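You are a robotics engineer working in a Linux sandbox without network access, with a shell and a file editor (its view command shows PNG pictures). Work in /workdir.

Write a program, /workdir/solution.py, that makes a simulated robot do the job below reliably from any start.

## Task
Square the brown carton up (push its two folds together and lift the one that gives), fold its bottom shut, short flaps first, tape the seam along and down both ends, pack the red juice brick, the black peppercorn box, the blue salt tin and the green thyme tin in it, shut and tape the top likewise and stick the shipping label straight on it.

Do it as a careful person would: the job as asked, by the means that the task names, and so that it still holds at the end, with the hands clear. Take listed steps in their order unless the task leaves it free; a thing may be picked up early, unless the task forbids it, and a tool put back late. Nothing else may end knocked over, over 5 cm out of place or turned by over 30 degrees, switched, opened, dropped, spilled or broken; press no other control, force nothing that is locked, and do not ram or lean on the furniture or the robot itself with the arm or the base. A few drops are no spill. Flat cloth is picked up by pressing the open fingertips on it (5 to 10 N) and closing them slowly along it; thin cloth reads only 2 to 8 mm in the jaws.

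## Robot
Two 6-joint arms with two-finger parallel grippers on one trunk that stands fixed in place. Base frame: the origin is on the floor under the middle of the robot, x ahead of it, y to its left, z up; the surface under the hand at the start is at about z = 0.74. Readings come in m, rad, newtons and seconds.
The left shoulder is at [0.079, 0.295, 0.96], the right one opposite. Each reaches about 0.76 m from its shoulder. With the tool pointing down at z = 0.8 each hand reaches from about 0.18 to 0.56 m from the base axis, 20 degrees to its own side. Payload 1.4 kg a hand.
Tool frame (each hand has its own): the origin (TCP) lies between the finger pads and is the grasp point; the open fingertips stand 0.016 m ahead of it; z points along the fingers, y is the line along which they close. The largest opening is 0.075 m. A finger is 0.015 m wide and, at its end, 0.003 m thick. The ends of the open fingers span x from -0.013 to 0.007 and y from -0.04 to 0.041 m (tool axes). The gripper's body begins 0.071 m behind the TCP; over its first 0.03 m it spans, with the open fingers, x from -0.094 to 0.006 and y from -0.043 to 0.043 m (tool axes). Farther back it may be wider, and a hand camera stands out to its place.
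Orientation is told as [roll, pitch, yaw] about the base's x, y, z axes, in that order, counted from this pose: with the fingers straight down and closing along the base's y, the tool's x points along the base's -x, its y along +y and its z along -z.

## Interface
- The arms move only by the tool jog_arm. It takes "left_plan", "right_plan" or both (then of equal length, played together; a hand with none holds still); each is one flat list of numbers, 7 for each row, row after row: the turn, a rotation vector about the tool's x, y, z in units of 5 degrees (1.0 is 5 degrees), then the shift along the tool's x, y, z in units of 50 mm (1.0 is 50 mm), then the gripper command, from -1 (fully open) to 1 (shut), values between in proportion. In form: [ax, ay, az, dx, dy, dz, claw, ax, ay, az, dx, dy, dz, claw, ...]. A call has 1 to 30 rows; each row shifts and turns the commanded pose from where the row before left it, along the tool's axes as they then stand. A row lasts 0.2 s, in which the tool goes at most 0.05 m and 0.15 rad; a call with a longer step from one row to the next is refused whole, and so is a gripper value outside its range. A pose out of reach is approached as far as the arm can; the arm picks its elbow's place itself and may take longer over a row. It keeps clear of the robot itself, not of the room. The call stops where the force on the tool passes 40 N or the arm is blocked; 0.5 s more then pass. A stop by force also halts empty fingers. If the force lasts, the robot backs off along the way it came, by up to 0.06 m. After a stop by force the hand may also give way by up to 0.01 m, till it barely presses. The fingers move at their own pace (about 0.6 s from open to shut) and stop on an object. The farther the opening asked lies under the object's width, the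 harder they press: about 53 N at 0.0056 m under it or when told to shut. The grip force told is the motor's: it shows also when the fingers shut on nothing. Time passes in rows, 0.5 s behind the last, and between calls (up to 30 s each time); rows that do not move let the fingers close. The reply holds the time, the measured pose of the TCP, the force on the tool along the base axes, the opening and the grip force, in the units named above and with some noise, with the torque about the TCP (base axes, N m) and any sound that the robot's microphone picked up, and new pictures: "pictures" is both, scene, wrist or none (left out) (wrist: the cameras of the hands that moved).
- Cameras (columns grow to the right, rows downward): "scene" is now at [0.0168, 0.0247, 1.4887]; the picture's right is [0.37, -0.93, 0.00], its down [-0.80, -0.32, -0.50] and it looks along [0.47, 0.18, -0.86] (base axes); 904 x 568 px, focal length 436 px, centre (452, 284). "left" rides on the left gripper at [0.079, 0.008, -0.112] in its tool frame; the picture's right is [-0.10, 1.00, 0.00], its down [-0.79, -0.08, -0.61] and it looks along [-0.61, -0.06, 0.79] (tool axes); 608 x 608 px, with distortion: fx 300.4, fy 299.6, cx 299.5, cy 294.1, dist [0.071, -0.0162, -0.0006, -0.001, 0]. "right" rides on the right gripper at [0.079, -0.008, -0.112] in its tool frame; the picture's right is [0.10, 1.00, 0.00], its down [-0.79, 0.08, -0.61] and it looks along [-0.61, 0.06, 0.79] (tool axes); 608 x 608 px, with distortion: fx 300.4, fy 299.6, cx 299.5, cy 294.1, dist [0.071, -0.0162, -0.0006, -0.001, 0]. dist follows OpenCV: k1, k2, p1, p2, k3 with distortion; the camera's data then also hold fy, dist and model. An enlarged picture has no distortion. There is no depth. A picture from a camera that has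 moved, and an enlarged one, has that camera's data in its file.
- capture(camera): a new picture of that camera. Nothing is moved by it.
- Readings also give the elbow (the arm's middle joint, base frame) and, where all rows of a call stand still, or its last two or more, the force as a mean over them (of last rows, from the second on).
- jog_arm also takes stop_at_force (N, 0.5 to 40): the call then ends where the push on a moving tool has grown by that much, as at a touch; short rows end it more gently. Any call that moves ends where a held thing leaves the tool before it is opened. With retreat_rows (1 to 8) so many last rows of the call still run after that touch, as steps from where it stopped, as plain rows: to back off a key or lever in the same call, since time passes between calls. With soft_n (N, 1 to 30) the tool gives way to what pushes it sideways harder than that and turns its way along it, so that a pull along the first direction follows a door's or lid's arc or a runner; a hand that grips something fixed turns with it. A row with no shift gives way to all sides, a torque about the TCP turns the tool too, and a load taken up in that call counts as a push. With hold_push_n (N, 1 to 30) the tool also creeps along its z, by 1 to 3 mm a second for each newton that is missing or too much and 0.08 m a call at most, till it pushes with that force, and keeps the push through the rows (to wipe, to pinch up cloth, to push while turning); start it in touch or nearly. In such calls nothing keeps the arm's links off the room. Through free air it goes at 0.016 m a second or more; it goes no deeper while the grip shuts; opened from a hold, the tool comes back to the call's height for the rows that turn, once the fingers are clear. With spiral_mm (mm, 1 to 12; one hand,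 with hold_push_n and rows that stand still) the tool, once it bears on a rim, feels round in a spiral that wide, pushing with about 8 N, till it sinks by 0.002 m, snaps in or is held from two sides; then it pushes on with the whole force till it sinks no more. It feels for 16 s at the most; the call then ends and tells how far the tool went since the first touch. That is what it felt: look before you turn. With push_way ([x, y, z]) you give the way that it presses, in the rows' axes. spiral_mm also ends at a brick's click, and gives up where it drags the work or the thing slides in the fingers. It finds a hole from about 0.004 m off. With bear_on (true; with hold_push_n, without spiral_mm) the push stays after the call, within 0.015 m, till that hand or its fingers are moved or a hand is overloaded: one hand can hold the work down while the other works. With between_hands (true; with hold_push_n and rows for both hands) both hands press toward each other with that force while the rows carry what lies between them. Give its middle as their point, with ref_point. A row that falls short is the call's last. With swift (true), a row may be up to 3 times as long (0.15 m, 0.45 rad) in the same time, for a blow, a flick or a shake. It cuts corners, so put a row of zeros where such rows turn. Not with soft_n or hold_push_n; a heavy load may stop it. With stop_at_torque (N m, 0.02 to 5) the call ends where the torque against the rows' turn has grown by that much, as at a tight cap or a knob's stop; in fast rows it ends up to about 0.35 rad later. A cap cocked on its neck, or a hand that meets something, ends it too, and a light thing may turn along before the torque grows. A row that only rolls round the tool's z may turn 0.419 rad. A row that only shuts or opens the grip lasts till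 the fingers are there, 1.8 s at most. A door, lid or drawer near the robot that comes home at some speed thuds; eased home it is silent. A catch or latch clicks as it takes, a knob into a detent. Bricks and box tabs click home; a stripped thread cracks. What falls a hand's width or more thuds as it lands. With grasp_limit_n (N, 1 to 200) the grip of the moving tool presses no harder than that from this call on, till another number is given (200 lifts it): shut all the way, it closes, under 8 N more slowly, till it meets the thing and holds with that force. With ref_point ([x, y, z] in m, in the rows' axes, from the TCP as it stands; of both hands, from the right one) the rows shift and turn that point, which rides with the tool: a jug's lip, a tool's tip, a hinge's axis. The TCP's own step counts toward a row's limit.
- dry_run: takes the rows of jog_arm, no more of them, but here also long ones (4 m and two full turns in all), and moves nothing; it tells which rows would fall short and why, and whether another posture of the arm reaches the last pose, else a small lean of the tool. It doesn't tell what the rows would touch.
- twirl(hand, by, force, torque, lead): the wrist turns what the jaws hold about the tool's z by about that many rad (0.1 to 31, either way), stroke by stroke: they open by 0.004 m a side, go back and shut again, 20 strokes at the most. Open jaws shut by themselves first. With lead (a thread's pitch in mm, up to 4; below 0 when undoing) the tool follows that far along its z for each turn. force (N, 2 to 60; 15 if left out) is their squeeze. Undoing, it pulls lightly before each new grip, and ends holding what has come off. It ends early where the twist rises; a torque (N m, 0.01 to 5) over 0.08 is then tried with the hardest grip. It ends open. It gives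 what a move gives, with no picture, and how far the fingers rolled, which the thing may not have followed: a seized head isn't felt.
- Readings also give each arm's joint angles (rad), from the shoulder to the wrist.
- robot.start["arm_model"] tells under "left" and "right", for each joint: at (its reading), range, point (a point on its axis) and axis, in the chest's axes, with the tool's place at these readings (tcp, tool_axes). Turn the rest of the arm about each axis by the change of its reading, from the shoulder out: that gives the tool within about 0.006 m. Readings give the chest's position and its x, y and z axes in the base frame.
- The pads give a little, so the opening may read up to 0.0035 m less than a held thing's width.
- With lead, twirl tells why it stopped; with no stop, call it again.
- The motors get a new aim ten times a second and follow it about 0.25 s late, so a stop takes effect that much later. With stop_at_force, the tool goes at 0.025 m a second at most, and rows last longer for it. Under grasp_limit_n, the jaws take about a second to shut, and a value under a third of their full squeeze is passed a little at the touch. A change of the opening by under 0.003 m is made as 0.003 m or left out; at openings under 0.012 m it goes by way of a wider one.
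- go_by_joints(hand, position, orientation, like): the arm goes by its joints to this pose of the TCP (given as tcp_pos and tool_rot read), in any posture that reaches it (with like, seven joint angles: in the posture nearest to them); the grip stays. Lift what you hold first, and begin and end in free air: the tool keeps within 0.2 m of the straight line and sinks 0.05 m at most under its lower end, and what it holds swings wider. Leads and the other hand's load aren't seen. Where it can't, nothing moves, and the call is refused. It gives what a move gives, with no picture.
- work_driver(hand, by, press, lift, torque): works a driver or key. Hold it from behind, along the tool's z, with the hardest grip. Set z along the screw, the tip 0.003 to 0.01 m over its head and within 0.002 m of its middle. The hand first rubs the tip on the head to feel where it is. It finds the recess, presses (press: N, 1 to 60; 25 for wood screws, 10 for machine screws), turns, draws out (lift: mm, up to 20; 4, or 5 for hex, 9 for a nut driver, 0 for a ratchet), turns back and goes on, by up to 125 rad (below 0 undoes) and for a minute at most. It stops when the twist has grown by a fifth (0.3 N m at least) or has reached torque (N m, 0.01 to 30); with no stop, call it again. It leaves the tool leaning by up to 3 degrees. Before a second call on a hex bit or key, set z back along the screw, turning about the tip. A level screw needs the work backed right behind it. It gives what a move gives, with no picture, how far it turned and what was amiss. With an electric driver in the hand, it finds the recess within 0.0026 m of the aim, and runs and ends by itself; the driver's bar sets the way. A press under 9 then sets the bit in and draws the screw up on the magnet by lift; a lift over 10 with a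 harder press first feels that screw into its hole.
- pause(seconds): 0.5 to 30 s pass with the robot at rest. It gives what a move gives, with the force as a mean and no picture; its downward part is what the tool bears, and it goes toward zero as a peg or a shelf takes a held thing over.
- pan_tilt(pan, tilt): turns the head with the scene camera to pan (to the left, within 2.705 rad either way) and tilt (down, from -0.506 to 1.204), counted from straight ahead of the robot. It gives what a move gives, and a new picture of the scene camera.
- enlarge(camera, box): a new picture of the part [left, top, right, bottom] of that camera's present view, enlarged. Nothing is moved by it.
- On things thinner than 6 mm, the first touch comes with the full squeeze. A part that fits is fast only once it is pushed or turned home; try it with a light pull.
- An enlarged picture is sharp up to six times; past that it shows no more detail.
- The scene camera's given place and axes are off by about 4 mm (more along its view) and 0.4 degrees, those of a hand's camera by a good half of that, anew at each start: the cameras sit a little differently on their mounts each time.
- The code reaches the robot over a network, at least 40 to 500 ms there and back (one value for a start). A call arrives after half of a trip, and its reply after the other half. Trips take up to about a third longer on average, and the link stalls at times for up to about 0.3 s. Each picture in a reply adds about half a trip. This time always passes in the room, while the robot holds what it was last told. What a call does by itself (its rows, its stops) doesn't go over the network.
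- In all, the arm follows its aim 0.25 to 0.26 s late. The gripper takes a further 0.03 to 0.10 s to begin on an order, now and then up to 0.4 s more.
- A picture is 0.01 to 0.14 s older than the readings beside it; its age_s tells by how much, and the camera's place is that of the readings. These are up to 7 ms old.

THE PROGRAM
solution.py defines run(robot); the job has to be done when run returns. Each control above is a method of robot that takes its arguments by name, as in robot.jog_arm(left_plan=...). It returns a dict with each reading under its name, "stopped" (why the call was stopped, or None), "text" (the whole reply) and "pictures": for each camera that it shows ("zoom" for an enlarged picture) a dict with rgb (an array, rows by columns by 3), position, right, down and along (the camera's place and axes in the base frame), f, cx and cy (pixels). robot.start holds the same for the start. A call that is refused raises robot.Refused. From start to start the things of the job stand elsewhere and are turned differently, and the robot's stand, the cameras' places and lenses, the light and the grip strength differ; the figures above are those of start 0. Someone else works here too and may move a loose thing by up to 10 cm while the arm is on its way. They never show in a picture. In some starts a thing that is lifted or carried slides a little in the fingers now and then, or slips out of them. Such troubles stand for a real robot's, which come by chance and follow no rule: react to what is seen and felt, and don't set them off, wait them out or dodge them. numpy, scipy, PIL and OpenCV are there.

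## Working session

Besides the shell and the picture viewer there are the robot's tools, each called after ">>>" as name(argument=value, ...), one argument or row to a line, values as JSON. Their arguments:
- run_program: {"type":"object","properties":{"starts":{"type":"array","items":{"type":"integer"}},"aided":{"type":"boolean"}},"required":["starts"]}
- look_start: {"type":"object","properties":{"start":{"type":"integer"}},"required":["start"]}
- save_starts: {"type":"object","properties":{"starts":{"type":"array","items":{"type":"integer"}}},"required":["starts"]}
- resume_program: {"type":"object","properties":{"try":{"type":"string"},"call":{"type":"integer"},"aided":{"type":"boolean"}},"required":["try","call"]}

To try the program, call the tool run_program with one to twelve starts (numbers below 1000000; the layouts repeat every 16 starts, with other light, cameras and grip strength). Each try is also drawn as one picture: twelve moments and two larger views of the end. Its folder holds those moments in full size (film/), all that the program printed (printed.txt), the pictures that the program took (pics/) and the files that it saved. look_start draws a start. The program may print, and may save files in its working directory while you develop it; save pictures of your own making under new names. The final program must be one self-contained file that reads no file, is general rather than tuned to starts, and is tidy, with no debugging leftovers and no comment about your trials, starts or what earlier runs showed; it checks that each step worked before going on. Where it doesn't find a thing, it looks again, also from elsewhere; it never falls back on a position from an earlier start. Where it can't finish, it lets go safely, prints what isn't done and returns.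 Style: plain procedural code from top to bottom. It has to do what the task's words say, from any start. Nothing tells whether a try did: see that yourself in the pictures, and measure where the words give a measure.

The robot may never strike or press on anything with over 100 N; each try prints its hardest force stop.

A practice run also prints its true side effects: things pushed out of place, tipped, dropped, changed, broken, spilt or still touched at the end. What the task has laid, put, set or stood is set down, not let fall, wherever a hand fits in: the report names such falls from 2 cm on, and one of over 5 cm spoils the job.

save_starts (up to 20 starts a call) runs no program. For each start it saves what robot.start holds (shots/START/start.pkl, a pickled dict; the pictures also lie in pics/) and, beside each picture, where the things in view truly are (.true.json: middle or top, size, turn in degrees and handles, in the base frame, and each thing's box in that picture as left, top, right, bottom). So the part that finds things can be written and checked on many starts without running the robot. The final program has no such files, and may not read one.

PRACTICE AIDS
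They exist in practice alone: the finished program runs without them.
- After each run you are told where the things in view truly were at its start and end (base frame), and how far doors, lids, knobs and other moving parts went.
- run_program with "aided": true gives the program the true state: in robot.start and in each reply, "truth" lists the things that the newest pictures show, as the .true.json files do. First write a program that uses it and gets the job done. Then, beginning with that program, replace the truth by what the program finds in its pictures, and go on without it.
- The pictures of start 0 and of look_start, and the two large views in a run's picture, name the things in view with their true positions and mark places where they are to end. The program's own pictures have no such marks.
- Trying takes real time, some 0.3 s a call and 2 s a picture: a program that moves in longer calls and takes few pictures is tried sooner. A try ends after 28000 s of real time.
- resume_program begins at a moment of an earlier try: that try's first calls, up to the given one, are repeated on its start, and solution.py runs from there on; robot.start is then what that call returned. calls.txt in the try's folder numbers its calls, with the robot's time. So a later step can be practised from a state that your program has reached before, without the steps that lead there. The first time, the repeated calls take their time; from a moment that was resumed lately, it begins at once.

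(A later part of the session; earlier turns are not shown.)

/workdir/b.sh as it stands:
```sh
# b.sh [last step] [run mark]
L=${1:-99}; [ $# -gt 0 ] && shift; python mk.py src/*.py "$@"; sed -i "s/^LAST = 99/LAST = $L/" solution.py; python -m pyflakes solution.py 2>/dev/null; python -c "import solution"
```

```bash
cd /workdir && cat src/d_square.py
```

```text
# ---- measuring the carton; its frame K is in its middle, with x toward the left wall and z toward the top
def carton_state(): return S['K'], S['skew'], S['flaps']
def set_carton(K, skew, flaps):
    S.update(K=K, skew=skew, flaps=np.array(flaps, float)); S['things']['carton'] = panels(*carton_state())
def stages(states):
    """The carton's boards, each with a frame for every one of these states."""
    return [(np.array([b[0] for b in same]), same[0][1]) for same in zip(*[panels(*state) for state in states])]
def resting(K, skew, flaps):
    """The carton's frame, moved up or down till its lowest corner is on the table."""
    return shifted(K, (TABLE - min(at(T, CORNERS * half)[:, 2].min() for T, half in panels(K, skew, flaps))) * Z)
def sheet():
    """The frame of the lying carton's front wall."""
    K = S['K']
    return place(*at(K, V(np.cos(S['skew']), -np.sin(S['skew']), 0) * WIDTH / 2)[:2], heading(K[:3, 2]))
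def fit_carton(pic, K, skew, flaps, give_skew, give_flaps, reaches=(48, 32, 16, 8, 5)):
    """The carton's state near this one that best fits the picture, and the share of its outline that does."""
    def state(x):
        a, T = skew + x[3], slid(K, x)
        if abs(K[2, 1]) > 0.7: T[2, 3] = TABLE + BOARD + np.sin(a) * WIDTH / 2
        return T, a, flaps + x[4:].reshape(2, 4)
    give_skew = 0.5 if S['taped'].any() else give_skew
    spread = np.r_[0.02, 0.02, 10 * D, give_skew * D, np.where(S['taped'][:, None], 0.01, give_flaps * np.ones((2, 4))).ravel() * D]
    fits = [fit_outline([pic], 'brown', lambda x: solids(panels(*state(x))), V(0, 0, 0, s * give_skew * D, *[0] * 8), spread, reaches, part=0.6) for s in (0, -1, 1)[:1 + 2 * (give_skew > 2)]]
    x, share = max(fits, key=lambda f: f[1]); x[4:] *= (spread[4:] > 3.5 * D) | (np.abs(x[4:]) > 6 * D)
    return state(x), share
RIM = np.array([(x, 1, 0, 1, 0, 0) for x in np.linspace(-0.9, 0.9, 20)] + [(x, y, 0, 0, 1, 0) for x in (-1, 1) for y in np.linspace(-0.5, 0.9, 7)])
def rim_shows(pic, boards, k):
    """How well the free rim of one board lies on steps in brightness, where the other boards don't hide it."""
    T, half = boards[k]; P = at(T, RIM[:, :3] * half); uv = pixel(pic, P); normal = unit(pixel(pic, P + 0.001 * RIM[:, 3:] @ T[:3, :3].T) - uv)[:, ::-1] * (1, -1)
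    rays = P[:, None] + unit(pic['T'][:3, 3] - P)[:, None] * np.arange(0.005, 0.2, 0.004)[:, None]
    free = np.min([box_gap(b, rays).min(1) for b in boards[:k] + boards[k + 1:]], 0) > 0.0005
    (_, one, clear), (_, two, _) = [edges(pic, tone(pic, 'bright'), uv, way * normal, 8) for way in (1, -1)]
    return np.mean(free * clear * (np.minimum(np.maximum(one, two) / 0.3, 1) - 0.4))
def short_flaps(pic, K, skew, flaps):
    """The flaps with the upper short ones put right, as these hardly show in the outline: the near one by its rim, and folded ones by the long flaps on them."""
    end = upper_end(K); near = ends(K)[0]; long = flaps[end, [0, 2]].max() / D
    angle = max(V(-56, -50, -44, -4, 0, 4, 40, 46, 52) * D, key=lambda a: rim_shows(pic, panels(K, skew, turned(flaps, end, {near: a})), 4 + 4 * end + near))
    if long < 20 and abs(angle - flaps[end, near]) > 25 * D: flaps = turned(flaps, end, {near: angle})
    return turned(flaps, end, {i: np.interp(long, (4, 8, 30, 45, 90), (48, 62, 82, 87, 90)) * D for i in (1, 3) if flaps[end, i] > 25 * D})
def carton_picture(K, half):
    """A close-up of the carton, with what else looks brown hidden: the floor, the walls, the tape roll and the red brick."""
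    pic = close_up(K[:3, 3], half); behind = solids([(S['at']['table'] @ offset(0, -0.2, 0), TOP[1] + 0.2 * Y), S['things']['leaflet'][0]])
    pic['hidden'] |= 1 - paint(pic, behind) | paint(pic, [body for name in ('gun', 'red juice brick') for body in solids(S['things'].get(name, [])[:1])])
    return pic
def carton_shows(guesses, skew, flaps):
    """Fit the carton's place, its skew and its flaps to a close-up, these within about so many degrees of one of the guesses; gives whether it fits."""
    pic = carton_picture(S['K'], 0.22)
    fits = [fit_carton(pic, *guess, skew, flaps) for guess in guesses]; state, share = fits[np.argmax([f[1] - 0.01 * k for k, f in enumerate(fits)])]
    P('  shares', np.round([f[1] for f in fits], 2))  # dev
    wide = carton_picture(S['K'], 0.4) if share < 0.7 else None
    for K, *shape in guesses if share < 0.7 else []:
        bodies = solids(panels(np.eye(4), *shape))
        K = max((refine([wide], 'brown', bodies, slid(K, x), 0.035) for x in itertools.product(V(0, -0.07, 0.07), V(0, -0.07, 0.07), V(0, -25, 25) * D)), key=lambda f: f[1])[0]
        pic = carton_picture(K, 0.22); state, share = max((state, share), fit_carton(pic, K, *shape, skew, flaps), key=lambda f: f[1])
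    for i in (0, 2, 1, 3) * 2:
        K, a, f = state; end = int(K[2, 2] > 0.7 or S['taped'][0])
        if share > 0.78 or S['taped'][end]: break
        fits = [fit_carton(pic, K, a, turned(f, end, {i: angle * D}), 1, 4, (10, 5)) for angle in range(-60, 91 if i % 2 else 46, 15)]
        state, share = max([(state, share), *[fit for fit in fits if fit[1] > share + 0.02]], key=lambda fit: fit[1] + 0.3 * rim_shows(pic, panels(*fit[0]), 4 + 4 * end + i))
    if share > 0.55: set_carton(*state[:2], short_flaps(pic, *state) if abs(state[0][2, 2]) > 0.7 else state[2])
    report('measured %.2f' % share, pic)  # dev
    return share > 0.55
def measure(skew=1, flaps=1):
    """Look at the carton, also with the head turned if need be, and then at the loose things."""
    park(); guesses = [carton_state()] + S.pop('before', [])
    for turn in (0, 0.35, -0.35):
        if turn: turn_head(heading(S['K'][:3, 3]) + turn, 1.1)
        if carton_shows(guesses, skew + 10 * abs(turn), flaps + 20 * abs(turn)): break
    else: raise Failed('the carton cannot be made out')
    if turn: turn_head(S['pan'])
    watch()
    return True
def let_go():
    """Take the force off the empty hands, open them a little, and draw them back the way that has most room."""
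    hands = [hand for hand in HANDS if S['held'][hand] is None]
    for hand in S['adrift']: attempt(settle, hand, joints(hand))
    for hand in hands: attempt(play, {hand: [joints(hand)]}, 0.1, {hand: max(S['width'][hand], min(opening(hand) + 0.012, 0.075))}, grasp_limit_n=200)
    for hand in hands:
        T = pose(hand)
        if gap(hand, joints(hand), skip=['arm']) > 0.04: continue
        options = ways(lambda back, up: [shifted(T, d * unit(up * Z - back * T[:3, 2])) for d in (0.03, 0.06)], (1, 0.3), (0, 0.5, 1))
        way, rating = pick(hand, np.eye(4), options, 0.005)
        if rating > -100: attempt(go, hand, *way)
    for hand in HANDS:
        if S['taken'][hand]: attempt(put_back, hand)
def attempt(step, *arguments, **named):
    """Do a step; gives what kept it from its end, if anything did."""
    try: step(*arguments, **named)
    except Failed as error:
        P('TROUBLE', error)  # dev
        return str(error)
def persist(step, done, tries=3, strict=False):
    """Do a step till the check after it holds."""
    for _ in range(tries):
        P('STEP', step.__name__, S['n'], round(S['last']['t']))  # dev
        before = carton_state(); trouble = attempt(step); S['before'] = [before]; S.pop('least', None)
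        if trouble: let_go()
        good = done(); S.pop('before', None)
        if good and not (trouble and strict):
            S['apart'] = 0.005
            return
    raise Failed(trouble or 'the check after it failed')
def best(*rated):
    """The ways among these that all can be gone."""
    if min(r[1] for r in rated) < S.pop('least', -0.7): raise Failed('the hands cannot reach that')
    return rated
# ---- squaring the carton up
def sheet_room(C):
    """The room round the flat carton in this frame, which has to stay on the table."""
    return min(clearance([(C @ SHEET[0], SHEET[1])]), inside(at(C, SHEET[0][:3, 3])) - 0.05)
def sheet_path(C, goal):
    """Frames on the flat carton's way to a goal: straight, or with its turn made at a spot that has room for it."""
    a, b = C @ SHEET[0], goal @ SHEET[0]; need = min(sheet_room(C), 0.012) - 0.002
    def path(spot):
        stops = [a, b] if spot is None else [a, frame(a[:3, :3], spot), frame(b[:3, :3], spot), b]
        count = lambda u, v: int(max(norm(u[:3, 3] - v[:3, 3]) / 0.02, norm(logm(u[:3, :3].T @ v[:3, :3])) / 0.1)) + 2
        return [C] + [between(u, v, t) @ inv(SHEET[0]) for u, v in zip(stops, stops[1:]) for t in np.linspace(0, 1, count(u, v))[1:]]
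    spots = spread_over(a, V(0.24, 0.24), 0.03); prices = norm(spots - a[:3, 3]) + norm(spots - b[:3, 3])
    spot, rating = search(lambda p: (1 + (sheet_room(T) - need) / 0.01 for T in path(p)[::-1]), [None, *spots], np.r_[0, prices])
    return path(spot), rating
def dragging_ways(path):
    """For each hand, the best way for its open fingertips to ride on the flat carton through these frames."""
    frames = np.array([path[0], *path, path[-1]]); heights = [0.05] + [0.011] * len(path) + [0.05]; other = None
    spots = [V(x, y, 0) for x in (-0.09, 0, 0.09) for y in (0.065, -0.03, -0.12, -0.21)]; left = lambda p: at(path[len(path) // 2], p)[1]
    for hand in ('right', 'left'):
        spots = sorted(spots, key=left, reverse=hand == 'left'); turn = -heading(frames[len(path) // 2][:3, 0]) / D
        options = ways(lambda p, lean, toward: [tool(lean, turn + toward, 180, *p[:2], z) for z in heights], spots[:6], (0, 14), (40,) if hand == 'right' else (-40,))
        W, rating = pick(hand, frames, options, 0.015, width=0.05, touch=['table'], skip=['carton'] + ['arm'] * (other is None), other=other)
        other = ik(hand, W[::2])[0]
        yield W, rating
def drag(path):
    """Drag the flat carton along this path under both hands' fingertips, as far as they can follow it."""
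    count, rating = search(lambda n: (r for _, r in dragging_ways(path[:n])), range(len(path), 1, -1), np.linspace(0, 1, len(path) - 1))
    riders = {hand: W for hand, (W, rating) in zip(('right', 'left'), best(*dragging_ways(path[:count])))}
    for hand, W in riders.items(): travel(hand, W[0], 0.05)
    for hand, W in riders.items(): servo(hand, shifted(W[1], 0.012 * Z))
    play({hand: bear(hand, W[1], -6 * Z) for hand, W in riders.items()}, 0.05)
    play({hand: bear(hand, W[2:-1], -6 * Z + 2.5 * unit(np.diff(W[1:-1, :3, 3], axis=0) + 1e-6)) for hand, W in riders.items()}, 0.05)
    loc(path[count - 1], 'dragged')  # dev
    play({hand: bear(hand, W[-2:]) for hand, W in riders.items()}, 0.08)
    set_carton(lying(path[count - 1], S['skew']), S['skew'], S['flaps'])
def pinch(half, side, slant, along, flip):
    """A pose in a flap's frame with the jaws near its corner, slanted from along the hinge toward the hinge."""
    z = V(-side * np.cos(slant * D), -np.sin(slant * D), 0)
    return frame(axes(z, np.cross(z, Z) * flip), V(side * (half - 0.018 - along), FLAP / 2 - 0.018, 0) + 0.012 * z)
def feel_flap(hand):
    if not 0.001 < opening(hand) < 0.006: raise Failed('the flap is not in the hand')
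def grab_flap(hand): jaws(hand, 0); feel_flap(hand)
def turned(flaps, end, angles):
    flaps = flaps.copy()
    for i, a in angles.items(): flaps[end, i] = a
    return flaps
def raised(C, skew, angle=88):
    """The lying carton's state with these degrees of skew, and the back bottom flap raised by so many."""
    return lying(C, skew * D), skew * D, turned(S['flaps'], 0, {2: -angle * D})
def back_flap(*state): return panels(*raised(*state))[6][0]
def flap_edge(angle): return V(0.003 - HEIGHT / 2 - FLAP * np.cos(angle * D), -0.2, 0.006 + FLAP * np.sin(angle * D))
def from_below(R, p): return frame(R, p + np.sign(R[2, 1]) * R[:, 1] * 0.02)
def opening_ways(C):
    """The right hand's way under the back flap and over with it, and the left hand's onto the back wall, onto the front flap, and to the left fold."""
    flaps = [back_flap(np.eye(4), *state) for state in ((2, 42), (2, 65), (2,), (30,), (60,), (85,), (105,), (120,), (135,), (88, 45))]
    def way(flip, toward, slant, lean):
        R = aim_axes(lean * D, toward * D, (toward + 90 * flip) * D); grip = pinch(0, -1, slant, 0.032, flip) @ offset(0, 0, -0.002)
        return [from_below(R, p) for p in (V(-0.145, -0.2, 0.04), V(-0.145, -0.2, 0), flap_edge(42))] + [F @ grip for F in flaps] + [flaps[-1] @ grip @ offset(0, 0, -0.045)]
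    W, rating = pick('right', C, ways(way, (1, -1), (0, 12, -12, 24), (90, 78, 102, 66, 114, 126), (48, 54)), 0.015, width=0.04, touch=['table'], skip=['arm', 'carton']); Q = ik('right', W)[0]
    yield W, rating
    presses = ways(lambda y, lean, toward, camera: [tool(lean, toward, camera, -0.015, y, z) for z in (0.05, 0.011)], (-0.1, -0.085, -0.07), (12, 20, 26), (-60, -30, -90), (180, 135, -135, 90, -90))
    yield pick('left', C, presses, 0.02, width=0.04, touch=['table'], skip=['carton'], other=[*Q[:4], ik('right', shifted(W[2], C[:3, :3] @ V(0.02, 0.005, 0.02)))[0]])
    pins = ways(lambda x, y, lean, toward, camera: [tool(lean, toward, camera, x, y, 0.004) @ offset(0, 0, -back) for back in (0.09, 0, 0, 0, 0, 0, 0, 0.09)], (-0.098, -0.108), (-0.07, -0.064), (48, 54, 42), (0, -12, -24, 12), (90, -90))
    yield pick('left', C, pins, 0.008, width=0, touch=['table', 'carton'], other=Q[5:10], carton=stages([raised(C, skew) for skew in (2, 2, 15, 30, 45, 75, 102, 58)]))
    stops = ways(lambda lean, toward, camera, x: [tool(lean, toward, camera, x, 0.114 + y, z) for y, z in ((0.03, 0.07), (0, 0), (0.05, 0.08))], (45, 50, 40), (-90, -75, -60, -45), (-90, -120, 180), (-0.03, 0, -0.06))
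    yield pick('left', C, stops, 0.008, width=0, touch=['table', 'carton'], other=Q[7:10], carton=stages([raised(C, skew) for skew in (58, 102, 102)]))
def opening_rating(C):
    yield min(sheet_room(C), inside(at(C, [(-0.14, -0.2, 0), (-0.11, -0.07, 0), (-0.06, 0.115, 0)]))) / 0.015
    yield from (clearance(panels(*raised(C, skew))) / 0.015 for skew in (135, 90))
    yield from (r for _, r in opening_ways(C))
def opening_spots():
    """The frames that the flat carton may be opened in, and their prices."""
    C = sheet(); spots = [C] + [place(*p) for p in itertools.product(np.arange(0.42, 0.57, 0.02), np.arange(-0.13, 0.13, 0.025), np.arange(-32, 33, 8) * D)]
    return spots, np.array([0] + [0.3 + 0.5 * norm((T - C)[:3, 3]) + 0.1 * norm(T[:3, 0] - C[:3, 0]) + 2 * abs(T[0, 3] - 0.485) for T in spots[1:]])
def flap_is_up(): return S['flaps'][0, 2] < -30 * D
def place_sheet():
    """Bring the lying carton to where both hands can work on it."""
    goal, rating = make_room(opening_rating, *opening_spots())
    P('  opening spot', np.round(goal[:2, 3], 3), round(heading(goal[:3, 0]) / D), round(rating, 2))  # dev
    for moves in range(4):
        if min(opening_rating(sheet())) > min(rating, 0.8) - 0.3 - 0.2 * moves: return
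        if S['skew'] > 12 * D or flap_is_up(): move_carton(lying(goal, S['skew']), 0)
        else: drag(sheet_path(sheet(), goal)[0])
        measure()
def raise_flap(C, above, low, grip, up, down):
    """Hold the flat carton down, lift the back flap by its edge, and pinch it; gives the frame in which the carton then lies."""
    travel('left', up, 0.04); servo('left', shifted(down, 0.012 * Z)); push('left', down, -14 * Z); anchor = tip('left')
    def slip(): return (tip('left') - anchor) * V(1, 1, 0)
    def spot(*p): return from_below(low[:3, :3], at(C, *p) + slip())
    travel('right', above, 0.04); servo('right', shifted(low, 0.012 * Z)); push('right', low, -3 * Z, 0.04); floor = tip('right')[2] - low[2, 3]
    go('right', shifted(low, 0.012 * Z))
    for x in (-0.14, -0.13, -0.12):
        servo('right', spot(x, -0.2, floor + 0.003), speed=0.03, limit=5)
        loc(C, 'slide %.4f' % floor)  # dev
    flat = S['flaps'][0, 2] > -6 * D; push('right', pose('right'), 3.5 * flat * C[:3, 0] - 1.5 * Z)
    error = (C[:3, :3].T @ (tip('right') - spot(flap_edge(0))[:3, 3]) + V(0.003, 0, 0.003)) * V(flat, 0, 1)
    loc(C, 'edge'); P('  error', np.round(error, 4))  # dev
    for angle in (8, 18, 30, 42, 30):
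        servo('right', spot(flap_edge(angle) + error + min(angle, 18) * 0.0002 * X), limit=10)
        loc(C, 'flap')  # dev
    moved = slip() + C[:3, 0] * error[0]; servo('right', shifted(grip, moved), limit=6); grab_flap('right')
    C = shifted(C, moved); set_carton(*raised(C, 2, 42)); lift_off('left', shifted(down, slip()))
    return C
def lead(C, grip, skew, force, way):
    """Take the pinched back wall to this skew with this force, and with more of it along this way while it lags."""
    T = back_flap(C, skew) @ grip; A = C[:3, :3]
    for more in (0, 2, 4, 6, 8):
        push('right', T, A @ (force + more * way), 0.08); feel_flap('right')
        loc(C, 'lead %d %d' % (skew, more))  # dev
        if dot(T[:3, 3] - tip('right'), A @ along_arc(skew)) < 0.01: return
    raise Failed('the walls do not give')
def along_arc(skew): return V(0, np.sin(skew * D), np.cos(skew * D))
def lift_wall(C, grip, skew, near, pin):
    """Pin the front flap on the table, and lift the back wall, so that the walls part; gives the frame in which the carton then lies."""
    travel('left', near, 0); go('left', shifted(pin, 0.012 * Z)); servo('left', shifted(pin, 0.008 * Z), limit=5); push('left', pin, -16 * Z); anchor = tip('left')
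    loc(C, 'pinned')  # dev
    for angle in [a for a in (15, 30, 45, 60, 75, 90, 102) if a > skew]:
        play({'left': bear('left', pin, -16 * Z - 4 * np.sin(angle * D) * C[:3, 1]), 'right': bear('right', back_flap(C, angle - 8) @ grip, 4 * C[:3, :3] @ along_arc(angle))}, 0.08)
        lead(shifted(C, (tip('left') - anchor) * V(1, 1, 0)), grip, angle, 5 * along_arc(angle), along_arc(angle))
    moved = (tip('left') - anchor) * V(1, 1, 0); C = shifted(C, moved); pin = shifted(pin, moved)
    play({'left': bear('left', [pin] * 3, -14 * Z), 'right': bear('right', [back_flap(C, angle) @ grip for angle in (88, 73, 58)])}, 0.08); set_carton(*raised(C, 58))
    loc(C, 'back')  # dev
    push('left', pin, 0 * Z); go('left', shifted(pin, 0.01 * Z), shifted(near, moved))
    return C
def push_folds(C, grip, above, stop, away):
    """Push the upper fold toward the lower one, against the left hand, and press it on over so far that the walls spring back to square."""
    A = C[:3, :3]; travel('left', above, 0); servo('left', shifted(stop, 0.015 * Z)); push('left', stop, A @ V(0, -1, -5)); C = shifted(C, 0.006 * A[:, 1])
    for angle, force in ((72, 4), (88, 6), (102, 8)):
        way = unit(0.085 * Y - (back_flap(np.eye(4), angle) @ grip)[:3, 3] * V(0, 1, 1)); push('left', stop, A @ V(0, -0.5 * force, -5)); lead(C, grip, angle, force * way, way)
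    play({'left': bear('left', stop, -A[:, 1]), 'right': bear('right', back_flap(C, 106) @ grip, A @ V(0, 2.2, -12))}, 0.08); go('left', shifted(stop, A @ V(0, 0.015, 0.015)), away)
    set_carton(*raised(C, 106)); park('left')
    for angle in (116, 126): lead(C, grip, angle, V(0, 1, -9), -Z)
    attempt(lead, C, grip, 133, V(0, 1, -9), -Z); feel_flap('right'); call('pause', seconds=25)
    play({'right': bear('right', [back_flap(C, angle) @ grip for angle in (126, 109, 92)], np.outer((-5, -3, -2), Z))}, 0.08)
    push('right', [back_flap(C, 90, angle) @ grip for angle in (66, 45)], -2 * Z); jaws('right', 0.03); go('right', back_flap(C, 90, 45) @ grip @ offset(0, 0, -0.045))
    set_carton(*raised(C, 92, 45))
def open_carton():
    """Pinch the back flap and turn it upright; lift the back wall by it, and push the two folds together."""
    place_sheet(); C = start = sheet(); skew = S['skew'] / D; W, presses, pins, stops = [way for way, _ in best(*opening_ways(C))]; grip = inv(back_flap(C, 2, 42)) @ W[3]
    if flap_is_up():
        T = back_flap(C, skew, 42) @ grip; pinch_flap('right', T @ offset(0, 0, -0.045), T, 0.055)
    else: C = raise_flap(C, *W[:2], W[3], *presses); travel('left', shifted(pins[0], 0.1 * C[:3, 1] + 0.05 * Z), 0)
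    loc(C, 'pinched')  # dev
    for angle in (58, 74, 88):
        T = back_flap(C, skew, angle) @ grip; push('right', T, -6 * Z, point=at(inv(T), at(C, 0, -0.2 + WIDTH * (1 - np.cos(skew * D)), 0)))
        loc(C, 'turn')  # dev
    feel_flap('right'); C = shifted(C, (tip('right') - T[:3, 3]) * V(1, 1, 0)); set_carton(*raised(C, skew))
    if skew < 50: C = lift_wall(C, grip, skew, *(C @ inv(start) @ pins[:2]))
    push_folds(C, grip, *(C @ inv(start) @ stops))
def squared():
    """Whether the carton is about square, whichever state a try has left it in."""
    guesses = [raised(sheet(), *state) for state in ((90, 45), (55, 45), (25, 45), (2, 45), (2, 20), (2, 0))]; set_carton(*min(guesses, key=lambda guess: abs(guess[1] - S['skew']))); S['before'] = guesses
    return measure(10, some_flaps(0, [2], 10)) and 81 * D < S['skew'] < 103 * D
def some_flaps(end, which, degrees): return turned(np.ones((2, 4)), end, {i: degrees if i in which else 3 for i in range(4)})
def square_up():
    measure(); persist(open_carton, squared, 4)
```

```bash
cd /workdir && cat src/e_gun.py && cat x32.py && cat x31.py
```

```text
# ---- taking things, and the tape gun; its frame has x from the handle toward the roller, and z up where it lies
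ROLLER, WEIGHT = V(0.1415, -0.0505, 0), V(0.02, -0.005, 0)
GUN_BALLS = np.array([(*(V(0.0345, 0.0075) + 0.027 * level(a * D)[:2]), 0, 0.035) for a in range(0, 360, 60)] + [(*ROLLER[:2], z, 0.013) for z in (-0.018, 0, 0.018)]
                     + [(0.128, -0.028, z, 0.007) for z in (-0.02, 0, 0.02)] + [(0.1, -0.025, -0.022, 0.012)] + [(x, -0.017, 0, 0.018) for x in (-0.14, -0.11, -0.08, -0.05)])
def take(hand, name, grip, width, size, force):
    """Bring the open hand over a thing, make sure with its camera that the thing is there, and grip it where it is so thick."""
    travel(hand, shifted(S['at'][name] @ grip, 0.08 * Z), width)
    if not check(name, [look(hand)], 0.012, 0.35): raise Failed('the %s is not where it was' % name)
    T = S['at'][name] @ grip; servo(hand, shifted(T, 0.04 * Z)); go(hand, T, speed=0.06); servo(hand, T, limit=5)
    if tip(hand)[2] - T[2, 3] > 0.006: raise Failed('the hand does not get down on the %s' % name)
    jaws(hand, 0, grasp_limit_n=force)
    if abs(opening(hand) - size) > 0.007: raise Failed('the %s is not in the hand' % name)
    S['taken'][hand] = name, S['at'].pop(name), T; del S['things'][name]
    return T
def release(hand, width):
    S['load'][hand] = S['held'][hand] = S['taken'][hand] = None; jaws(hand, width, grasp_limit_n=200)
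def put_back(hand):
    """Set what the hand holds down where it was taken; if it has slipped out, it will have to be searched for."""
    name, G, T = S['taken'][hand]; width = opening(hand)
    if width > 0.008: travel(hand, shifted(T, 0.08 * Z), speed=0.15); go(hand, shifted(T, 0.015 * Z)); servo(hand, shifted(T, 0.004 * Z), limit=5); S['load'][hand] = None; go(hand, T, speed=0.05)
    release(hand, min(width + 0.024, 0.075)); set_thing(name, G)
    if width > 0.008: go(hand, shifted(T, 0.08 * Z))
# The hand's poses in the gun's frame; in the first, which is for taping, the camera is on the roller's side.
GRIPS = [tool(lean, 0, camera, x, -0.017, 0) @ offset(0, 0, 0.018) for lean, camera, x in ((15, 0, -0.05), (15, 180, -0.06), (0, 180, -0.068), (28, 180, -0.055))]
def gun_reach(grip, *frames):
    options = ways(lambda: [shifted(grip, z * Z) for z in (0.08, 0)])
    return min(pick('right', G, options, 0.015, width=0.045, touch=['table'], skip=['gun', 'arm'])[1] for G in frames)
def take_gun(grip):
    S['grip'] = grip; T = take('right', 'gun', grip, 0.055, 0.021, 200)
    carry('right', inv(grip), GUN_BALLS); S['load']['right'] = 3.8 * Z, at(inv(grip), WEIGHT)
    go('right', shifted(T, 0.08 * Z))
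    gun('lifted')  # dev
def move_gun(G):
    """Lay the gun into this frame."""
    def carry_gun():
        take_gun(search(lambda grip: [gun_reach(grip, S['at']['gun'], G)], GRIPS, np.arange(4) * 0.02)[0])
        S['taken']['right'] = 'gun', G, G @ S['grip']; put_back('right')
    def there():
        park(); locate('gun')
        return norm((S['at']['gun'] - G)[:3, 3]) < 0.02 and norm((S['at']['gun'] - G)[:3, 0]) < 0.15
    if not np.allclose(G, S['at']['gun']): persist(carry_gun, there)
def gun_spot(ratings, otherwise):
    """The best frame for the gun that leaves the work these ratings; one from which it can't be taken for taping is rated otherwise."""
    now = S['at']['gun']
    def rate(G):
        set_thing('gun', G); yield 1 if G is now else clearance(S['things']['gun'], 'gun') / 0.015
        yield max(gun_reach(GRIPS[0], G), otherwise)
        yield max(gun_reach(grip, now, G) for grip in GRIPS)
        yield max(gun_reach(grip, S['home']['gun'], G) for grip in GRIPS)
        yield from ratings()
    points = spread_over(S['at']['table'] @ offset(0, -0.15, 0.029), V(0.305, 0.28), 0.025)
    spots = [frame(rz(turn * D + heading(p - BASE['right'])), p) @ offset(*-WEIGHT) for p in points if norm(p - BASE['right']) < 0.62 for turn in range(-110, 111, 15)]
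    G, rating = search(rate, [now] + spots, [0] + [0.25 - 0.5 * min(norm(at(T, GUN_BALLS[:, :3]) - V(0.43, -0.05, TABLE)).min(), 0.4) for T in spots]); set_thing('gun', now)
    P('  gun spot', np.round(G[:2, 3], 3), round(heading(G[:3, 0]) / D), round(rating, 2), 'ready', round(gun_reach(GRIPS[0], G), 1))  # dev
    return G
def clear_gun():
    """Lay the gun where it is out of the way while the carton is opened."""
    things = dict(S['things']); del S['things']['gun']; goal, rating, in_the_way = plan_room(opening_rating, *opening_spots())
    for name in in_the_way: del S['things'][name]
    P('  opening', np.round(goal[:2, 3], 3), round(heading(goal[:3, 0]) / D), round(rating, 2), in_the_way)  # dev
    def ratings():
        yield from (r + 1 - rating for r in opening_rating(goal))
        yield sheet_path(sheet(), goal)[1]
    G = gun_spot(ratings, 0.6); S['things'] = things; move_gun(G)
def gun(tag):  # dev
    g=truth().get('red tape gun');G=pose('right')@inv(S['grip']);E=inv(G)
    P('   gun',tag,'off',(np.round(at(E,g['centre'])*1e3),round(g['yaw']-heading(G[:3,0])/D),g['tilt']) if g else None,'F',np.round(felt('right',at(inv(S['grip']),ROLLER)),1),'o',opening('right'))
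from o import *
lay=sys.argv[1]; layout(lay)
if len(sys.argv)>2: S['things'].pop('label')
for turn in (0,8,16,24):
  for x in np.arange(0.42,0.53,0.02):
    row=[]
    for y in np.arange(-0.2,0.03,0.025):
        r=[]
        for v in opening_rating(place(x,y,turn*D)):
            r.append(v)
            if v<-2: break
        row.append('%4.1f/%-2d'%(max(min(r),-9),np.argmin(r)) if min(r)>-2 else '   ./%-2d'%np.argmin(r))
    print(turn,'%.2f'%x,' '.join(row),flush=True)
from o import *
lay=sys.argv[1]; layout(lay); end=int(sys.argv[2])
S['skew']=90*D; S['flaps']=np.zeros((2,4)); S['grip']=GRIPS[0]
if end: S['flaps'][0]=90*D
out=[]
for turn in (160,152,168):
  for x in np.arange(0.39,0.48,0.02):
    row=[]
    for y in np.arange(-0.17,0.02,0.02):
        K=standing(x,y,turn*D,end); r=[min(clearance(panels(K,S['skew'],S['flaps']))/0.02,inside(at(K, CORNERS * V(0.065, 0.04, 0.03)))/0.02)]
        if r[0]>0:
          for v in work_rating(K):
            r.append(v)
            if v<-0.9: break
        row.append('%4.1f/%-2d'%(max(min(r),-9),np.argmin(r)) if min(r)>-0.9 else '   ./%-2d'%np.argmin(r))
    print(turn,'%.2f'%x,' '.join(row),flush=True)
```

```bash
cd /workdir && sh b.sh 3 && cat tr.sh && cat src/f_fold.py | head -90
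```

```text
# tr.sh run : troubles of each start, with the step they came in
for d in runs/$1_start*; do echo "${d##*start}: $(awk '/^BEGIN/{s=$2" "$3" "$4; sub(/ [0-9]+.*/,"",s)} /^STEP/{n[s]++} /^TROUBLE|^UNREACH/{t=$0; sub(/TROUBLE /,"",t); sub(/; the commanded.*/,"",t); sub(/stopped in row [0-9]* /,"",t); if(s!=p){printf "[%s] ",s;p=s}; printf "%d:%s| ", NR, substr(t,1,52)}' $d/log.txt | cut -c1-${2:-600})"; done
# ---- carrying the carton by a flap
def upper_end(K): return int(K[2, 2] > 0)
def carton_path(K, goal):
    """The carton's frames on its way between two places, lifted only if it is to be tipped, and a rating of the room that it has."""
    shape = S['skew'], S['flaps']
    tipped = norm(K[2, :3] - goal[2, :3]) > 0.5; swung = [shifted(goal, sway * goal[:3, 1]) for sway in (-0.04, 0.04) if tipped and abs(goal[2, 2]) > 0.7]
    path = [K] + [shifted(resting(between(K, goal, t), *shape), (0.02 if tipped else 0.002) * Z) for t in np.linspace(0, 1, 7)] + [goal]
    return path, min([clearance(panels(T, *shape)) for T in path[2::2] + swung] + [inside(at(goal, CORNERS * V(0.065, 0.04, 0.03)))]) / 0.02
def landing(goal):
    """This frame for the carton, or one beside it that is wholly on the table if the carton is tipped on its way there."""
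    tipped = norm(S['K'][2, :3] - goal[2, :3]) > 0.5
    return shifted(goal, tipped * max(0.005 - inside(at(goal, CORNERS * V(LENGTH, WIDTH, HEIGHT) / 2)), 0) * S['at']['table'][:3, 0])
def carry_ways(goal, end):
    """The best pinch of each hand on each flap of one end, for the carton's way to this frame."""
    K = S['K']; skew, flaps = S['skew'], S['flaps']; goal = landing(goal); boards = panels(np.eye(4), skew, flaps); path, room = carton_path(K, goal)
    frames = np.array([K] + path + [goal]); moving = stages([(T, skew, flaps) for T in frames])
    for k in range(4 + 4 * end, 8 + 4 * end):
        F, half = boards[k]
        def way(*how):
            T = pinch(half[0], *how); back = shifted(T, -0.05 * T[:3, 2])
            return F @ np.array([back] + [T] * len(path) + [back])
        options = ways(way, (1, -1), (45, 60, 30, 75, 15, 90, 0, 105, -15), (0, 0.025, 0.05), (1, -1))
        for hand in HANDS:
            poses, rating = pick(hand, frames, options, 0.012, width=0.03, skip=['arm'], carton=moving[:k] + moving[k + 1:])
            yield poses, min(room, rating) - 0.1 * (flaps[end, k % 4] > -20 * D) - 0.3 * (flaps[end, k % 4] > 15 * D) - 5 * (flaps[end, k % 4] > 56 * D) - 0.4 * S['missed'].count(k), hand, k
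def move_carton(goal, end):
    """Pinch a flap of one end, and carry the carton to this frame."""
    (near, grip, *way, down, off), _, hand, flap = best(max(carry_ways(goal, end), key=lambda w: w[1]))[0]
    P('  move', hand, np.round(goal[:3, 3], 3), round(heading(goal[:3, 0]) / D), round(_, 2))  # dev
    S['missed'].append(flap); pinch_flap(hand, near, grip); S['missed'] = []; go(hand, *way); feel_flap(hand); go(hand, down, speed=0.05); servo(hand, down, limit=5); jaws(hand, 0.03)
    loc(np.eye(4), 'down')  # dev
    set_carton(landing(goal), S['skew'], S['flaps']); go(hand, off, speed=0.06)
def bring(goal, slack=1):
    """Bring the standing carton into this frame, unless it is there within so many times the usual."""
    def there(k=1): return S['K'][2, 2] * goal[2, 2] > 0.7 and norm((S['K'] - goal)[:3, 3]) < 0.02 * k and norm((S['K'] - goal)[:3, 0]) < 7 * D * k
    if not there(slack): persist(lambda: move_carton(goal, upper_end(goal)), lambda: measure(4, 6) and there(), 4)
def work(step, done, strict=False):
    """Do a step on the standing carton, which is first brought back to its spot if it has drifted far, or if a try has failed."""
    tries = iter(((2, 0), (0.6, -0.7), (1, -0.7), (1, -0.7)))
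    def placed_step():
        slack, least = next(tries)
        if S['flaps'][upper_end(S['K'])].min() < 56 * D: attempt(bring, S['spot'], slack)
        S['least'] = least; step()
    persist(placed_step, done, 4, strict)
def standing(x, y, turn, end):
    """The frame of the carton standing with this end up."""
    return resting(frame(rz(turn) @ rx(np.pi * (1 - end)), V(x, y, 1)), S['skew'], S['flaps'])
# ---- folding the flaps of the upper end
def hinge(K, i, way=1):
    """The frame at the middle of an upper flap's hinge: z up, and x inward, or outward for the other way."""
    T, half = panels(K, S['skew'])[i]
    return frame(rz(heading(-way * T[:3, 2])), T[:3, 3] + half[1] * Z)
def on_flap(angle, pitch, roll, camera, side, r, width):
    """The pose, in a hinge's frame, in which the outer finger's pad bears on the flap at this angle; the fingers lean inward by pitch, along the hinge by roll."""
    R = ry(-pitch * D) @ rx(roll * D) @ aim_axes(0, 0, camera * D)
    return frame(R, r * V(np.sin(angle), 0, np.cos(angle)) + BOARD / 2 * V(-np.cos(angle), 0, np.sin(angle)) + side * Y + np.sign(R[0, 1]) * R[:, 1] * width / 2)
def sweep(hand, K, i, states, width, r, pitches, rolls, sides, other=None, away=V(-0.04, 0, 0.07), sense=1, room=0.008):
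    """The best way for this hand's outer pad to follow an upper flap through these states of the flaps, and its rating."""
    angles = np.array([sense * f[upper_end(K), i] for f in states]); angles[0] -= 9 * D
    def way(pitch, roll, side, camera):
        T = [on_flap(a, p, roll, camera, side, r, width) for a, p in zip(angles, np.interp(angles, angles[[0, -1]], pitch))]
        return [shifted(T[0], V(-0.03, 0, 0.015))] + T + [shifted(T[-1], away)]
    moving = stages([(K, S['skew'], f) for f in [states[0], *states, states[-1]]])
    return pick(hand, hinge(K, i, sense), ways(way, pitches, rolls, sides, (90, -90)), room, width=width, touch=['carton'], tips=12, skip=['arm'] * (other is None), carton=moving,
                other=None if other is None else ik(OTHER[hand], other)[0])
def sides(K, flaps): return sorted(flaps, key=lambda i: -hinge(K, i)[1, 3])
def states(flaps, end, which, *rows): return [turned(flaps, end, dict(zip(which, np.array(row) * D))) for row in rows]
def follow(K, jobs, steps, hold=None, sense=1):
    """Let each hand lead its flap through these states, harder while it lags; a job is the flap, the way, the jaws' opening and the force."""
    end = upper_end(K)
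    for k, f in enumerate(steps):
        inward = {hand: hinge(K, i, sense)[:3, :3] @ V(np.cos(f[end, i]), 0, -sense * np.sin(f[end, i])) for hand, (i, *_) in jobs.items()}; more = dict.fromkeys(jobs, 0)
        for _ in range(4):
            aims = {}
            for hand, (i, W, width, force) in jobs.items():
                F = inward[hand] * (min(force, 1 + 2 * k) + more[hand]); aims[hand] = bear(hand, W[k + 1], F, -np.sign(W[k + 1][:3, 1] @ inward[hand]) * Y * width / 2)
                if hold is not None: aims[OTHER[hand]] = bear(OTHER[hand], hold, -F * V(1, 1, 0) - 7 * Z)
            play(aims, 0.07)
            loc(K, 'fold')  # dev
            lags = {hand: dot(W[k + 1][:3, 3] - tip(hand), inward[hand]) for hand, (_, W, *_) in jobs.items()}
            if max(lags.values()) < 0.012: break
            more = {hand: more[hand] + 3 * (lags[hand] > 0.012) for hand in jobs}
        if max(lags.values()) > 0.02: raise Failed('a flap is stuck')
def long_flaps(end, degrees): return some_flaps(end, (0, 2), degrees)
def ends(K): return sorted((1, 3), key=lambda i: hinge(K, i)[0, 3])
ROLLS = (0, 15, -15, 30, -30, 45, -45)
# How a pinched short flap goes on under the outer finger from half shut: its angle, the fingers' pitch and their opening.
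PRESSES = [[(angle, -54 + (last + 54) * part, width) for angle, part, width in ((64, 0.33, 0.018), (76, 0.67, 0.028), (88, 1, 0.035))] for last in (0, -15, -30)]
def crease_way(hand, K, flaps, i, other=None):
    """The best way for this hand to pinch an upper flap and turn it halfway in, and then to press a short flap down or to leave a long one."""
```

>>> run_program(
  starts=[82,88,89],
  aided=true,
)

```text
start 82: the program ran to its end; ended at 464 s after 265 calls; force stops 0; side effects: none; picture: runs/111_start82/film.png
truly, at the start (base frame, m): brown carton middle [0.368, -0.245, 0.742], turned -166.0 degrees; red juice brick middle [0.421, -0.031, 0.758], turned -65.0 degrees; brown carton inside top [0.357, -0.199, 0.818], turned -166.0 degrees; black peppercorn box middle [0.576, -0.089, 0.755], turned -54.0 degrees; blue salt tin middle [0.504, -0.121, 0.76], turned 34.0 degrees; green thyme tin middle [0.653, -0.038, 0.759], turned 104.0 degrees; shipping label middle [0.627, -0.218, 0.815], turned -128.0 degrees; brown carton back wall middle [0.222, -0.28, 0.751], turned to 178.0 degrees (shut 90.0, open 0.0); brown carton back top flap middle [0.243, -0.369, 0.751], turned to 0.0 degrees (shut 90.0, open 0.0); brown carton front bottom flap middle [0.346, -0.156, 0.742], turned to 0.0 degrees (shut 90.0, open 0.0); brown carton back bottom flap middle [0.2, -0.191, 0.751], turned to 0.0 degrees (shut 90.0, open 0.0); brown carton left bottom flap middle [0.376, -0.153, 0.748], turned to 0.0 degrees (shut 90.0, open 0.0); brown carton right bottom flap middle [0.172, -0.202, 0.744], turned to -0.0 degrees (shut 90.0, open 0.0); brown carton left wall middle [0.397, -0.238, 0.748], turned to 2.0 degrees (shut 90.0, open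 0.0); brown carton front top flap middle [0.389, -0.334, 0.742], turned to 0.0 degrees (shut 90.0, open 0.0); brown carton left top flap middle [0.417, -0.323, 0.748], turned to 0.0 degrees (shut 90.0, open 0.0)
truly, at the end (base frame, m): brown carton middle [0.368, -0.245, 0.742], turned -166.0 degrees; red juice brick middle [0.432, -0.034, 0.758], turned -7.0 degrees; brown carton inside top [0.357, -0.199, 0.818], turned -166.0 degrees; black peppercorn box middle [0.383, -0.159, 0.765], turned -89.0 degrees; blue salt tin middle [0.308, -0.088, 0.76], turned -125.0 degrees; green thyme tin middle [0.526, 0.09, 0.759], turned 80.0 degrees; shipping label middle [0.627, -0.218, 0.815], turned -128.0 degrees; brown carton back top flap middle [0.243, -0.369, 0.751], turned to 0.0 degrees (shut 90.0, open 0.0); brown carton back wall middle [0.222, -0.28, 0.751], turned to 178.0 degrees (shut 90.0, open 0.0); brown carton front top flap middle [0.389, -0.334, 0.742], turned to 0.0 degrees (shut 90.0, open 0.0); brown carton left top flap middle [0.417, -0.323, 0.748], turned to 0.0 degrees (shut 90.0, open 0.0); brown carton left wall middle [0.397, -0.238, 0.748], turned to 2.0 degrees (shut 90.0, open 0.0); red tape gun middle [0.162, -0.557, 0.769], turned -44.0 degrees
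truly, parts that move: brown carton back wall turns from 90 (shut) to 0 (open) degrees: 178 at the start, 178 to 178 on the way, 178 at the end; brown carton back top flap turns from 90 (shut) to 0 (open) degrees: 0 at the start, 0 to 0 on the way, 0 at the end; brown carton front bottom flap turns from 90 (shut) to 0 (open) degrees: 0 at the start, 0 to 0 on the way, 0 at the end; brown carton back bottom flap turns from 90 (shut) to 0 (open) degrees: 0 at the start, 0 to 0 on the way, 0 at the end; brown carton left bottom flap turns from 90 (shut) to 0 (open) degrees: 0 at the start, 0 to 0.3 on the way, 0.3 at the end; brown carton right bottom flap turns from 90 (shut) to 0 (open) degrees: -0 at the start, -0 to -0 on the way, -0 at the end; brown carton left wall turns from 90 (shut) to 0 (open) degrees: 2 at the start, 2 to 2 on the way, 2 at the end; brown carton front top flap turns from 90 (shut) to 0 (open) degrees: 0 at the start, 0 to 0 on the way, 0 at the end
Stopped, as the black peppercorn box is not to be seen. Not done: making room, squaring the carton up, standing it bottom up, folding the bottom, taping the bottom, turning the carton over, packing, folding the top, taping the top, sticking the label on, putting the gun back.

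start 88: the program ran to its end; ended at 212 s after 112 calls; force stops 0; side effects: none; picture: runs/111_start88/film.png
truly, at the start (base frame, m): brown carton middle [0.251, -0.18, 0.742], turned -135.0 degrees; red juice brick middle [0.415, -0.086, 0.758], turned 83.0 degrees; brown carton inside top [0.218, -0.147, 0.818], turned -135.0 degrees; black peppercorn box middle [0.42, 0.15, 0.755], turned -49.0 degrees; blue salt tin middle [0.529, -0.017, 0.76], turned 35.0 degrees; green thyme tin middle [0.366, -0.004, 0.759], turned -91.0 degrees; shipping label middle [0.495, -0.142, 0.815], turned -135.0 degrees; brown carton front top flap middle [0.316, -0.245, 0.742], turned to 0.0 degrees (shut 90.0, open 0.0); brown carton left top flap middle [0.334, -0.221, 0.748], turned to 0.0 degrees (shut 90.0, open 0.0); brown carton back top flap middle [0.21, -0.351, 0.751], turned to 0.0 degrees (shut 90.0, open 0.0); brown carton left wall middle [0.272, -0.159, 0.748], turned to 2.0 degrees (shut 90.0, open 0.0); brown carton back wall middle [0.145, -0.286, 0.751], turned to 178.0 degrees (shut 90.0, open 0.0); brown carton left bottom flap middle [0.21, -0.097, 0.748], turned to 0.0 degrees (shut 90.0, open 0.0); brown carton front bottom flap middle [0.186, -0.116, 0.742], turned to 0.0 degrees (shut 90.0, open 0.0); brown carton back bottom flap middle [0.08, -0.222, 0.751], turned to 0.0 degrees (shut 90.0, open 0.0); label feeder middle [0.513, -0.16, 0.777], turned -135.0 degrees
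truly, at the end (base frame, m): brown carton middle [0.251, -0.18, 0.742], turned -135.0 degrees; red juice brick middle [0.415, -0.086, 0.758], turned 83.0 degrees; brown carton inside top [0.218, -0.147, 0.818], turned -135.0 degrees; black peppercorn box middle [0.42, 0.15, 0.755], turned -49.0 degrees; blue salt tin middle [0.529, -0.017, 0.76], turned 35.0 degrees; green thyme tin middle [0.366, -0.004, 0.759], turned -91.0 degrees; shipping label middle [0.495, -0.142, 0.815], turned -135.0 degrees; leaflet middle [0.455, -0.533, 0.873], turned -135.0 degrees; brown carton back top flap middle [0.21, -0.351, 0.751], turned to 0.0 degrees (shut 90.0, open 0.0); brown carton front top flap middle [0.316, -0.245, 0.742], turned to 0.0 degrees (shut 90.0, open 0.0); brown carton left top flap middle [0.334, -0.221, 0.748], turned to 0.0 degrees (shut 90.0, open 0.0); brown carton back wall middle [0.145, -0.286, 0.751], turned to 178.0 degrees (shut 90.0, open 0.0)
truly, parts that move: brown carton front top flap turns from 90 (shut) to 0 (open) degrees: 0 at the start, 0 to 0 on the way, 0 at the end; brown carton left top flap turns from 90 (shut) to 0 (open) degrees: 0 at the start, 0 to 0 on the way, 0 at the end; brown carton back top flap turns from 90 (shut) to 0 (open) degrees: 0 at the start, 0 to 0 on the way, 0 at the end; brown carton left wall turns from 90 (shut) to 0 (open) degrees: 2 at the start, 2 to 2 on the way, 2 at the end; brown carton back wall turns from 90 (shut) to 0 (open) degrees: 178 at the start, 178 to 178 on the way, 178 at the end; brown carton left bottom flap turns from 90 (shut) to 0 (open) degrees: 0 at the start, 0 to 0 on the way, 0 at the end; brown carton front bottom flap turns from 90 (shut) to 0 (open) degrees: 0 at the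 start, 0 to 0 on the way, 0 at the end; brown carton back bottom flap turns from 90 (shut) to 0 (open) degrees: 0 at the start, 0 to 0 on the way, 0 at the end
Stopped, as the gun is not to be seen. Not done: finding the things, making room, squaring the carton up, standing it bottom up, folding the bottom, taping the bottom, turning the carton over, packing, folding the top, taping the top, sticking the label on, putting the gun back.

start 89: the program ran to its end; ended at 375 s after 228 calls; force stops 0; side effects: none; picture: runs/111_start89/film.png
truly, at the start (base frame, m): brown carton middle [0.251, -0.18, 0.742], turned -135.0 degrees; red juice brick middle [0.53, 0.056, 0.758], turned -106.0 degrees; brown carton inside top [0.218, -0.147, 0.818], turned -135.0 degrees; black peppercorn box middle [0.285, 0.013, 0.755], turned 167.0 degrees; blue salt tin middle [0.408, 0.167, 0.76], turned 38.0 degrees; green thyme tin middle [0.431, -0.234, 0.759], turned 127.0 degrees; shipping label middle [0.495, -0.142, 0.815], turned -135.0 degrees; brown carton left bottom flap middle [0.21, -0.097, 0.748], turned to 0.0 degrees (shut 90.0, open 0.0); brown carton front top flap middle [0.316, -0.245, 0.742], turned to 0.0 degrees (shut 90.0, open 0.0); brown carton left top flap middle [0.334, -0.221, 0.748], turned to 0.0 degrees (shut 90.0, open 0.0); brown carton back top flap middle [0.21, -0.351, 0.751], turned to 0.0 degrees (shut 90.0, open 0.0); brown carton front bottom flap middle [0.186, -0.116, 0.742], turned to 0.0 degrees (shut 90.0, open 0.0); brown carton left wall middle [0.272, -0.159, 0.748], turned to 2.0 degrees (shut 90.0, open 0.0); brown carton back wall middle [0.145, -0.286, 0.751], turned to 178.0 degrees (shut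 90.0, open 0.0); leaflet middle [0.455, -0.533, 0.873], turned -135.0 degrees; label feeder middle [0.513, -0.16, 0.777], turned -135.0 degrees
truly, at the end (base frame, m): brown carton middle [0.251, -0.18, 0.742], turned -135.0 degrees; red juice brick middle [0.378, -0.019, 0.758], turned 156.0 degrees; brown carton inside top [0.218, -0.147, 0.818], turned -135.0 degrees; black peppercorn box middle [0.224, -0.072, 0.764], turned 114.0 degrees; blue salt tin middle [0.383, 0.121, 0.76], turned 69.0 degrees; green thyme tin middle [0.468, -0.001, 0.759], turned 10.0 degrees; shipping label middle [0.495, -0.142, 0.815], turned -135.0 degrees; leaflet middle [0.455, -0.533, 0.873], turned -135.0 degrees; brown carton back top flap middle [0.21, -0.351, 0.751], turned to 0.0 degrees (shut 90.0, open 0.0); brown carton front top flap middle [0.316, -0.245, 0.742], turned to 0.0 degrees (shut 90.0, open 0.0); brown carton left top flap middle [0.334, -0.221, 0.748], turned to 0.0 degrees (shut 90.0, open 0.0); brown carton back wall middle [0.145, -0.286, 0.751], turned to 178.0 degrees (shut 90.0, open 0.0)
truly, parts that move: brown carton left bottom flap turns from 90 (shut) to 0 (open) degrees: 0 at the start, 0 to 0.4 on the way, 0.4 at the end; brown carton front top flap turns from 90 (shut) to 0 (open) degrees: 0 at the start, 0 to 0 on the way, 0 at the end; brown carton left top flap turns from 90 (shut) to 0 (open) degrees: 0 at the start, 0 to 0 on the way, 0 at the end; brown carton back top flap turns from 90 (shut) to 0 (open) degrees: 0 at the start, 0 to 0 on the way, 0 at the end; brown carton front bottom flap turns from 90 (shut) to 0 (open) degrees: 0 at the start, 0 to 0 on the way, 0 at the end; brown carton left wall turns from 90 (shut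) to 0 (open) degrees: 2 at the start, 2 to 2 on the way, 2 at the end; brown carton back wall turns from 90 (shut) to 0 (open) degrees: 178 at the start, 178 to 178 on the way, 178 at the end; brown carton back bottom flap turns from 90 (shut) to 0 (open) degrees: 0 at the start, 0 to 0 on the way, 0 at the end
Stopped, as the black peppercorn box is not to be seen. Not done: making room, squaring the carton up, standing it bottom up, folding the bottom, taping the bottom, turning the carton over, packing, folding the top, taping the top, sticking the label on, putting the gun back.
```

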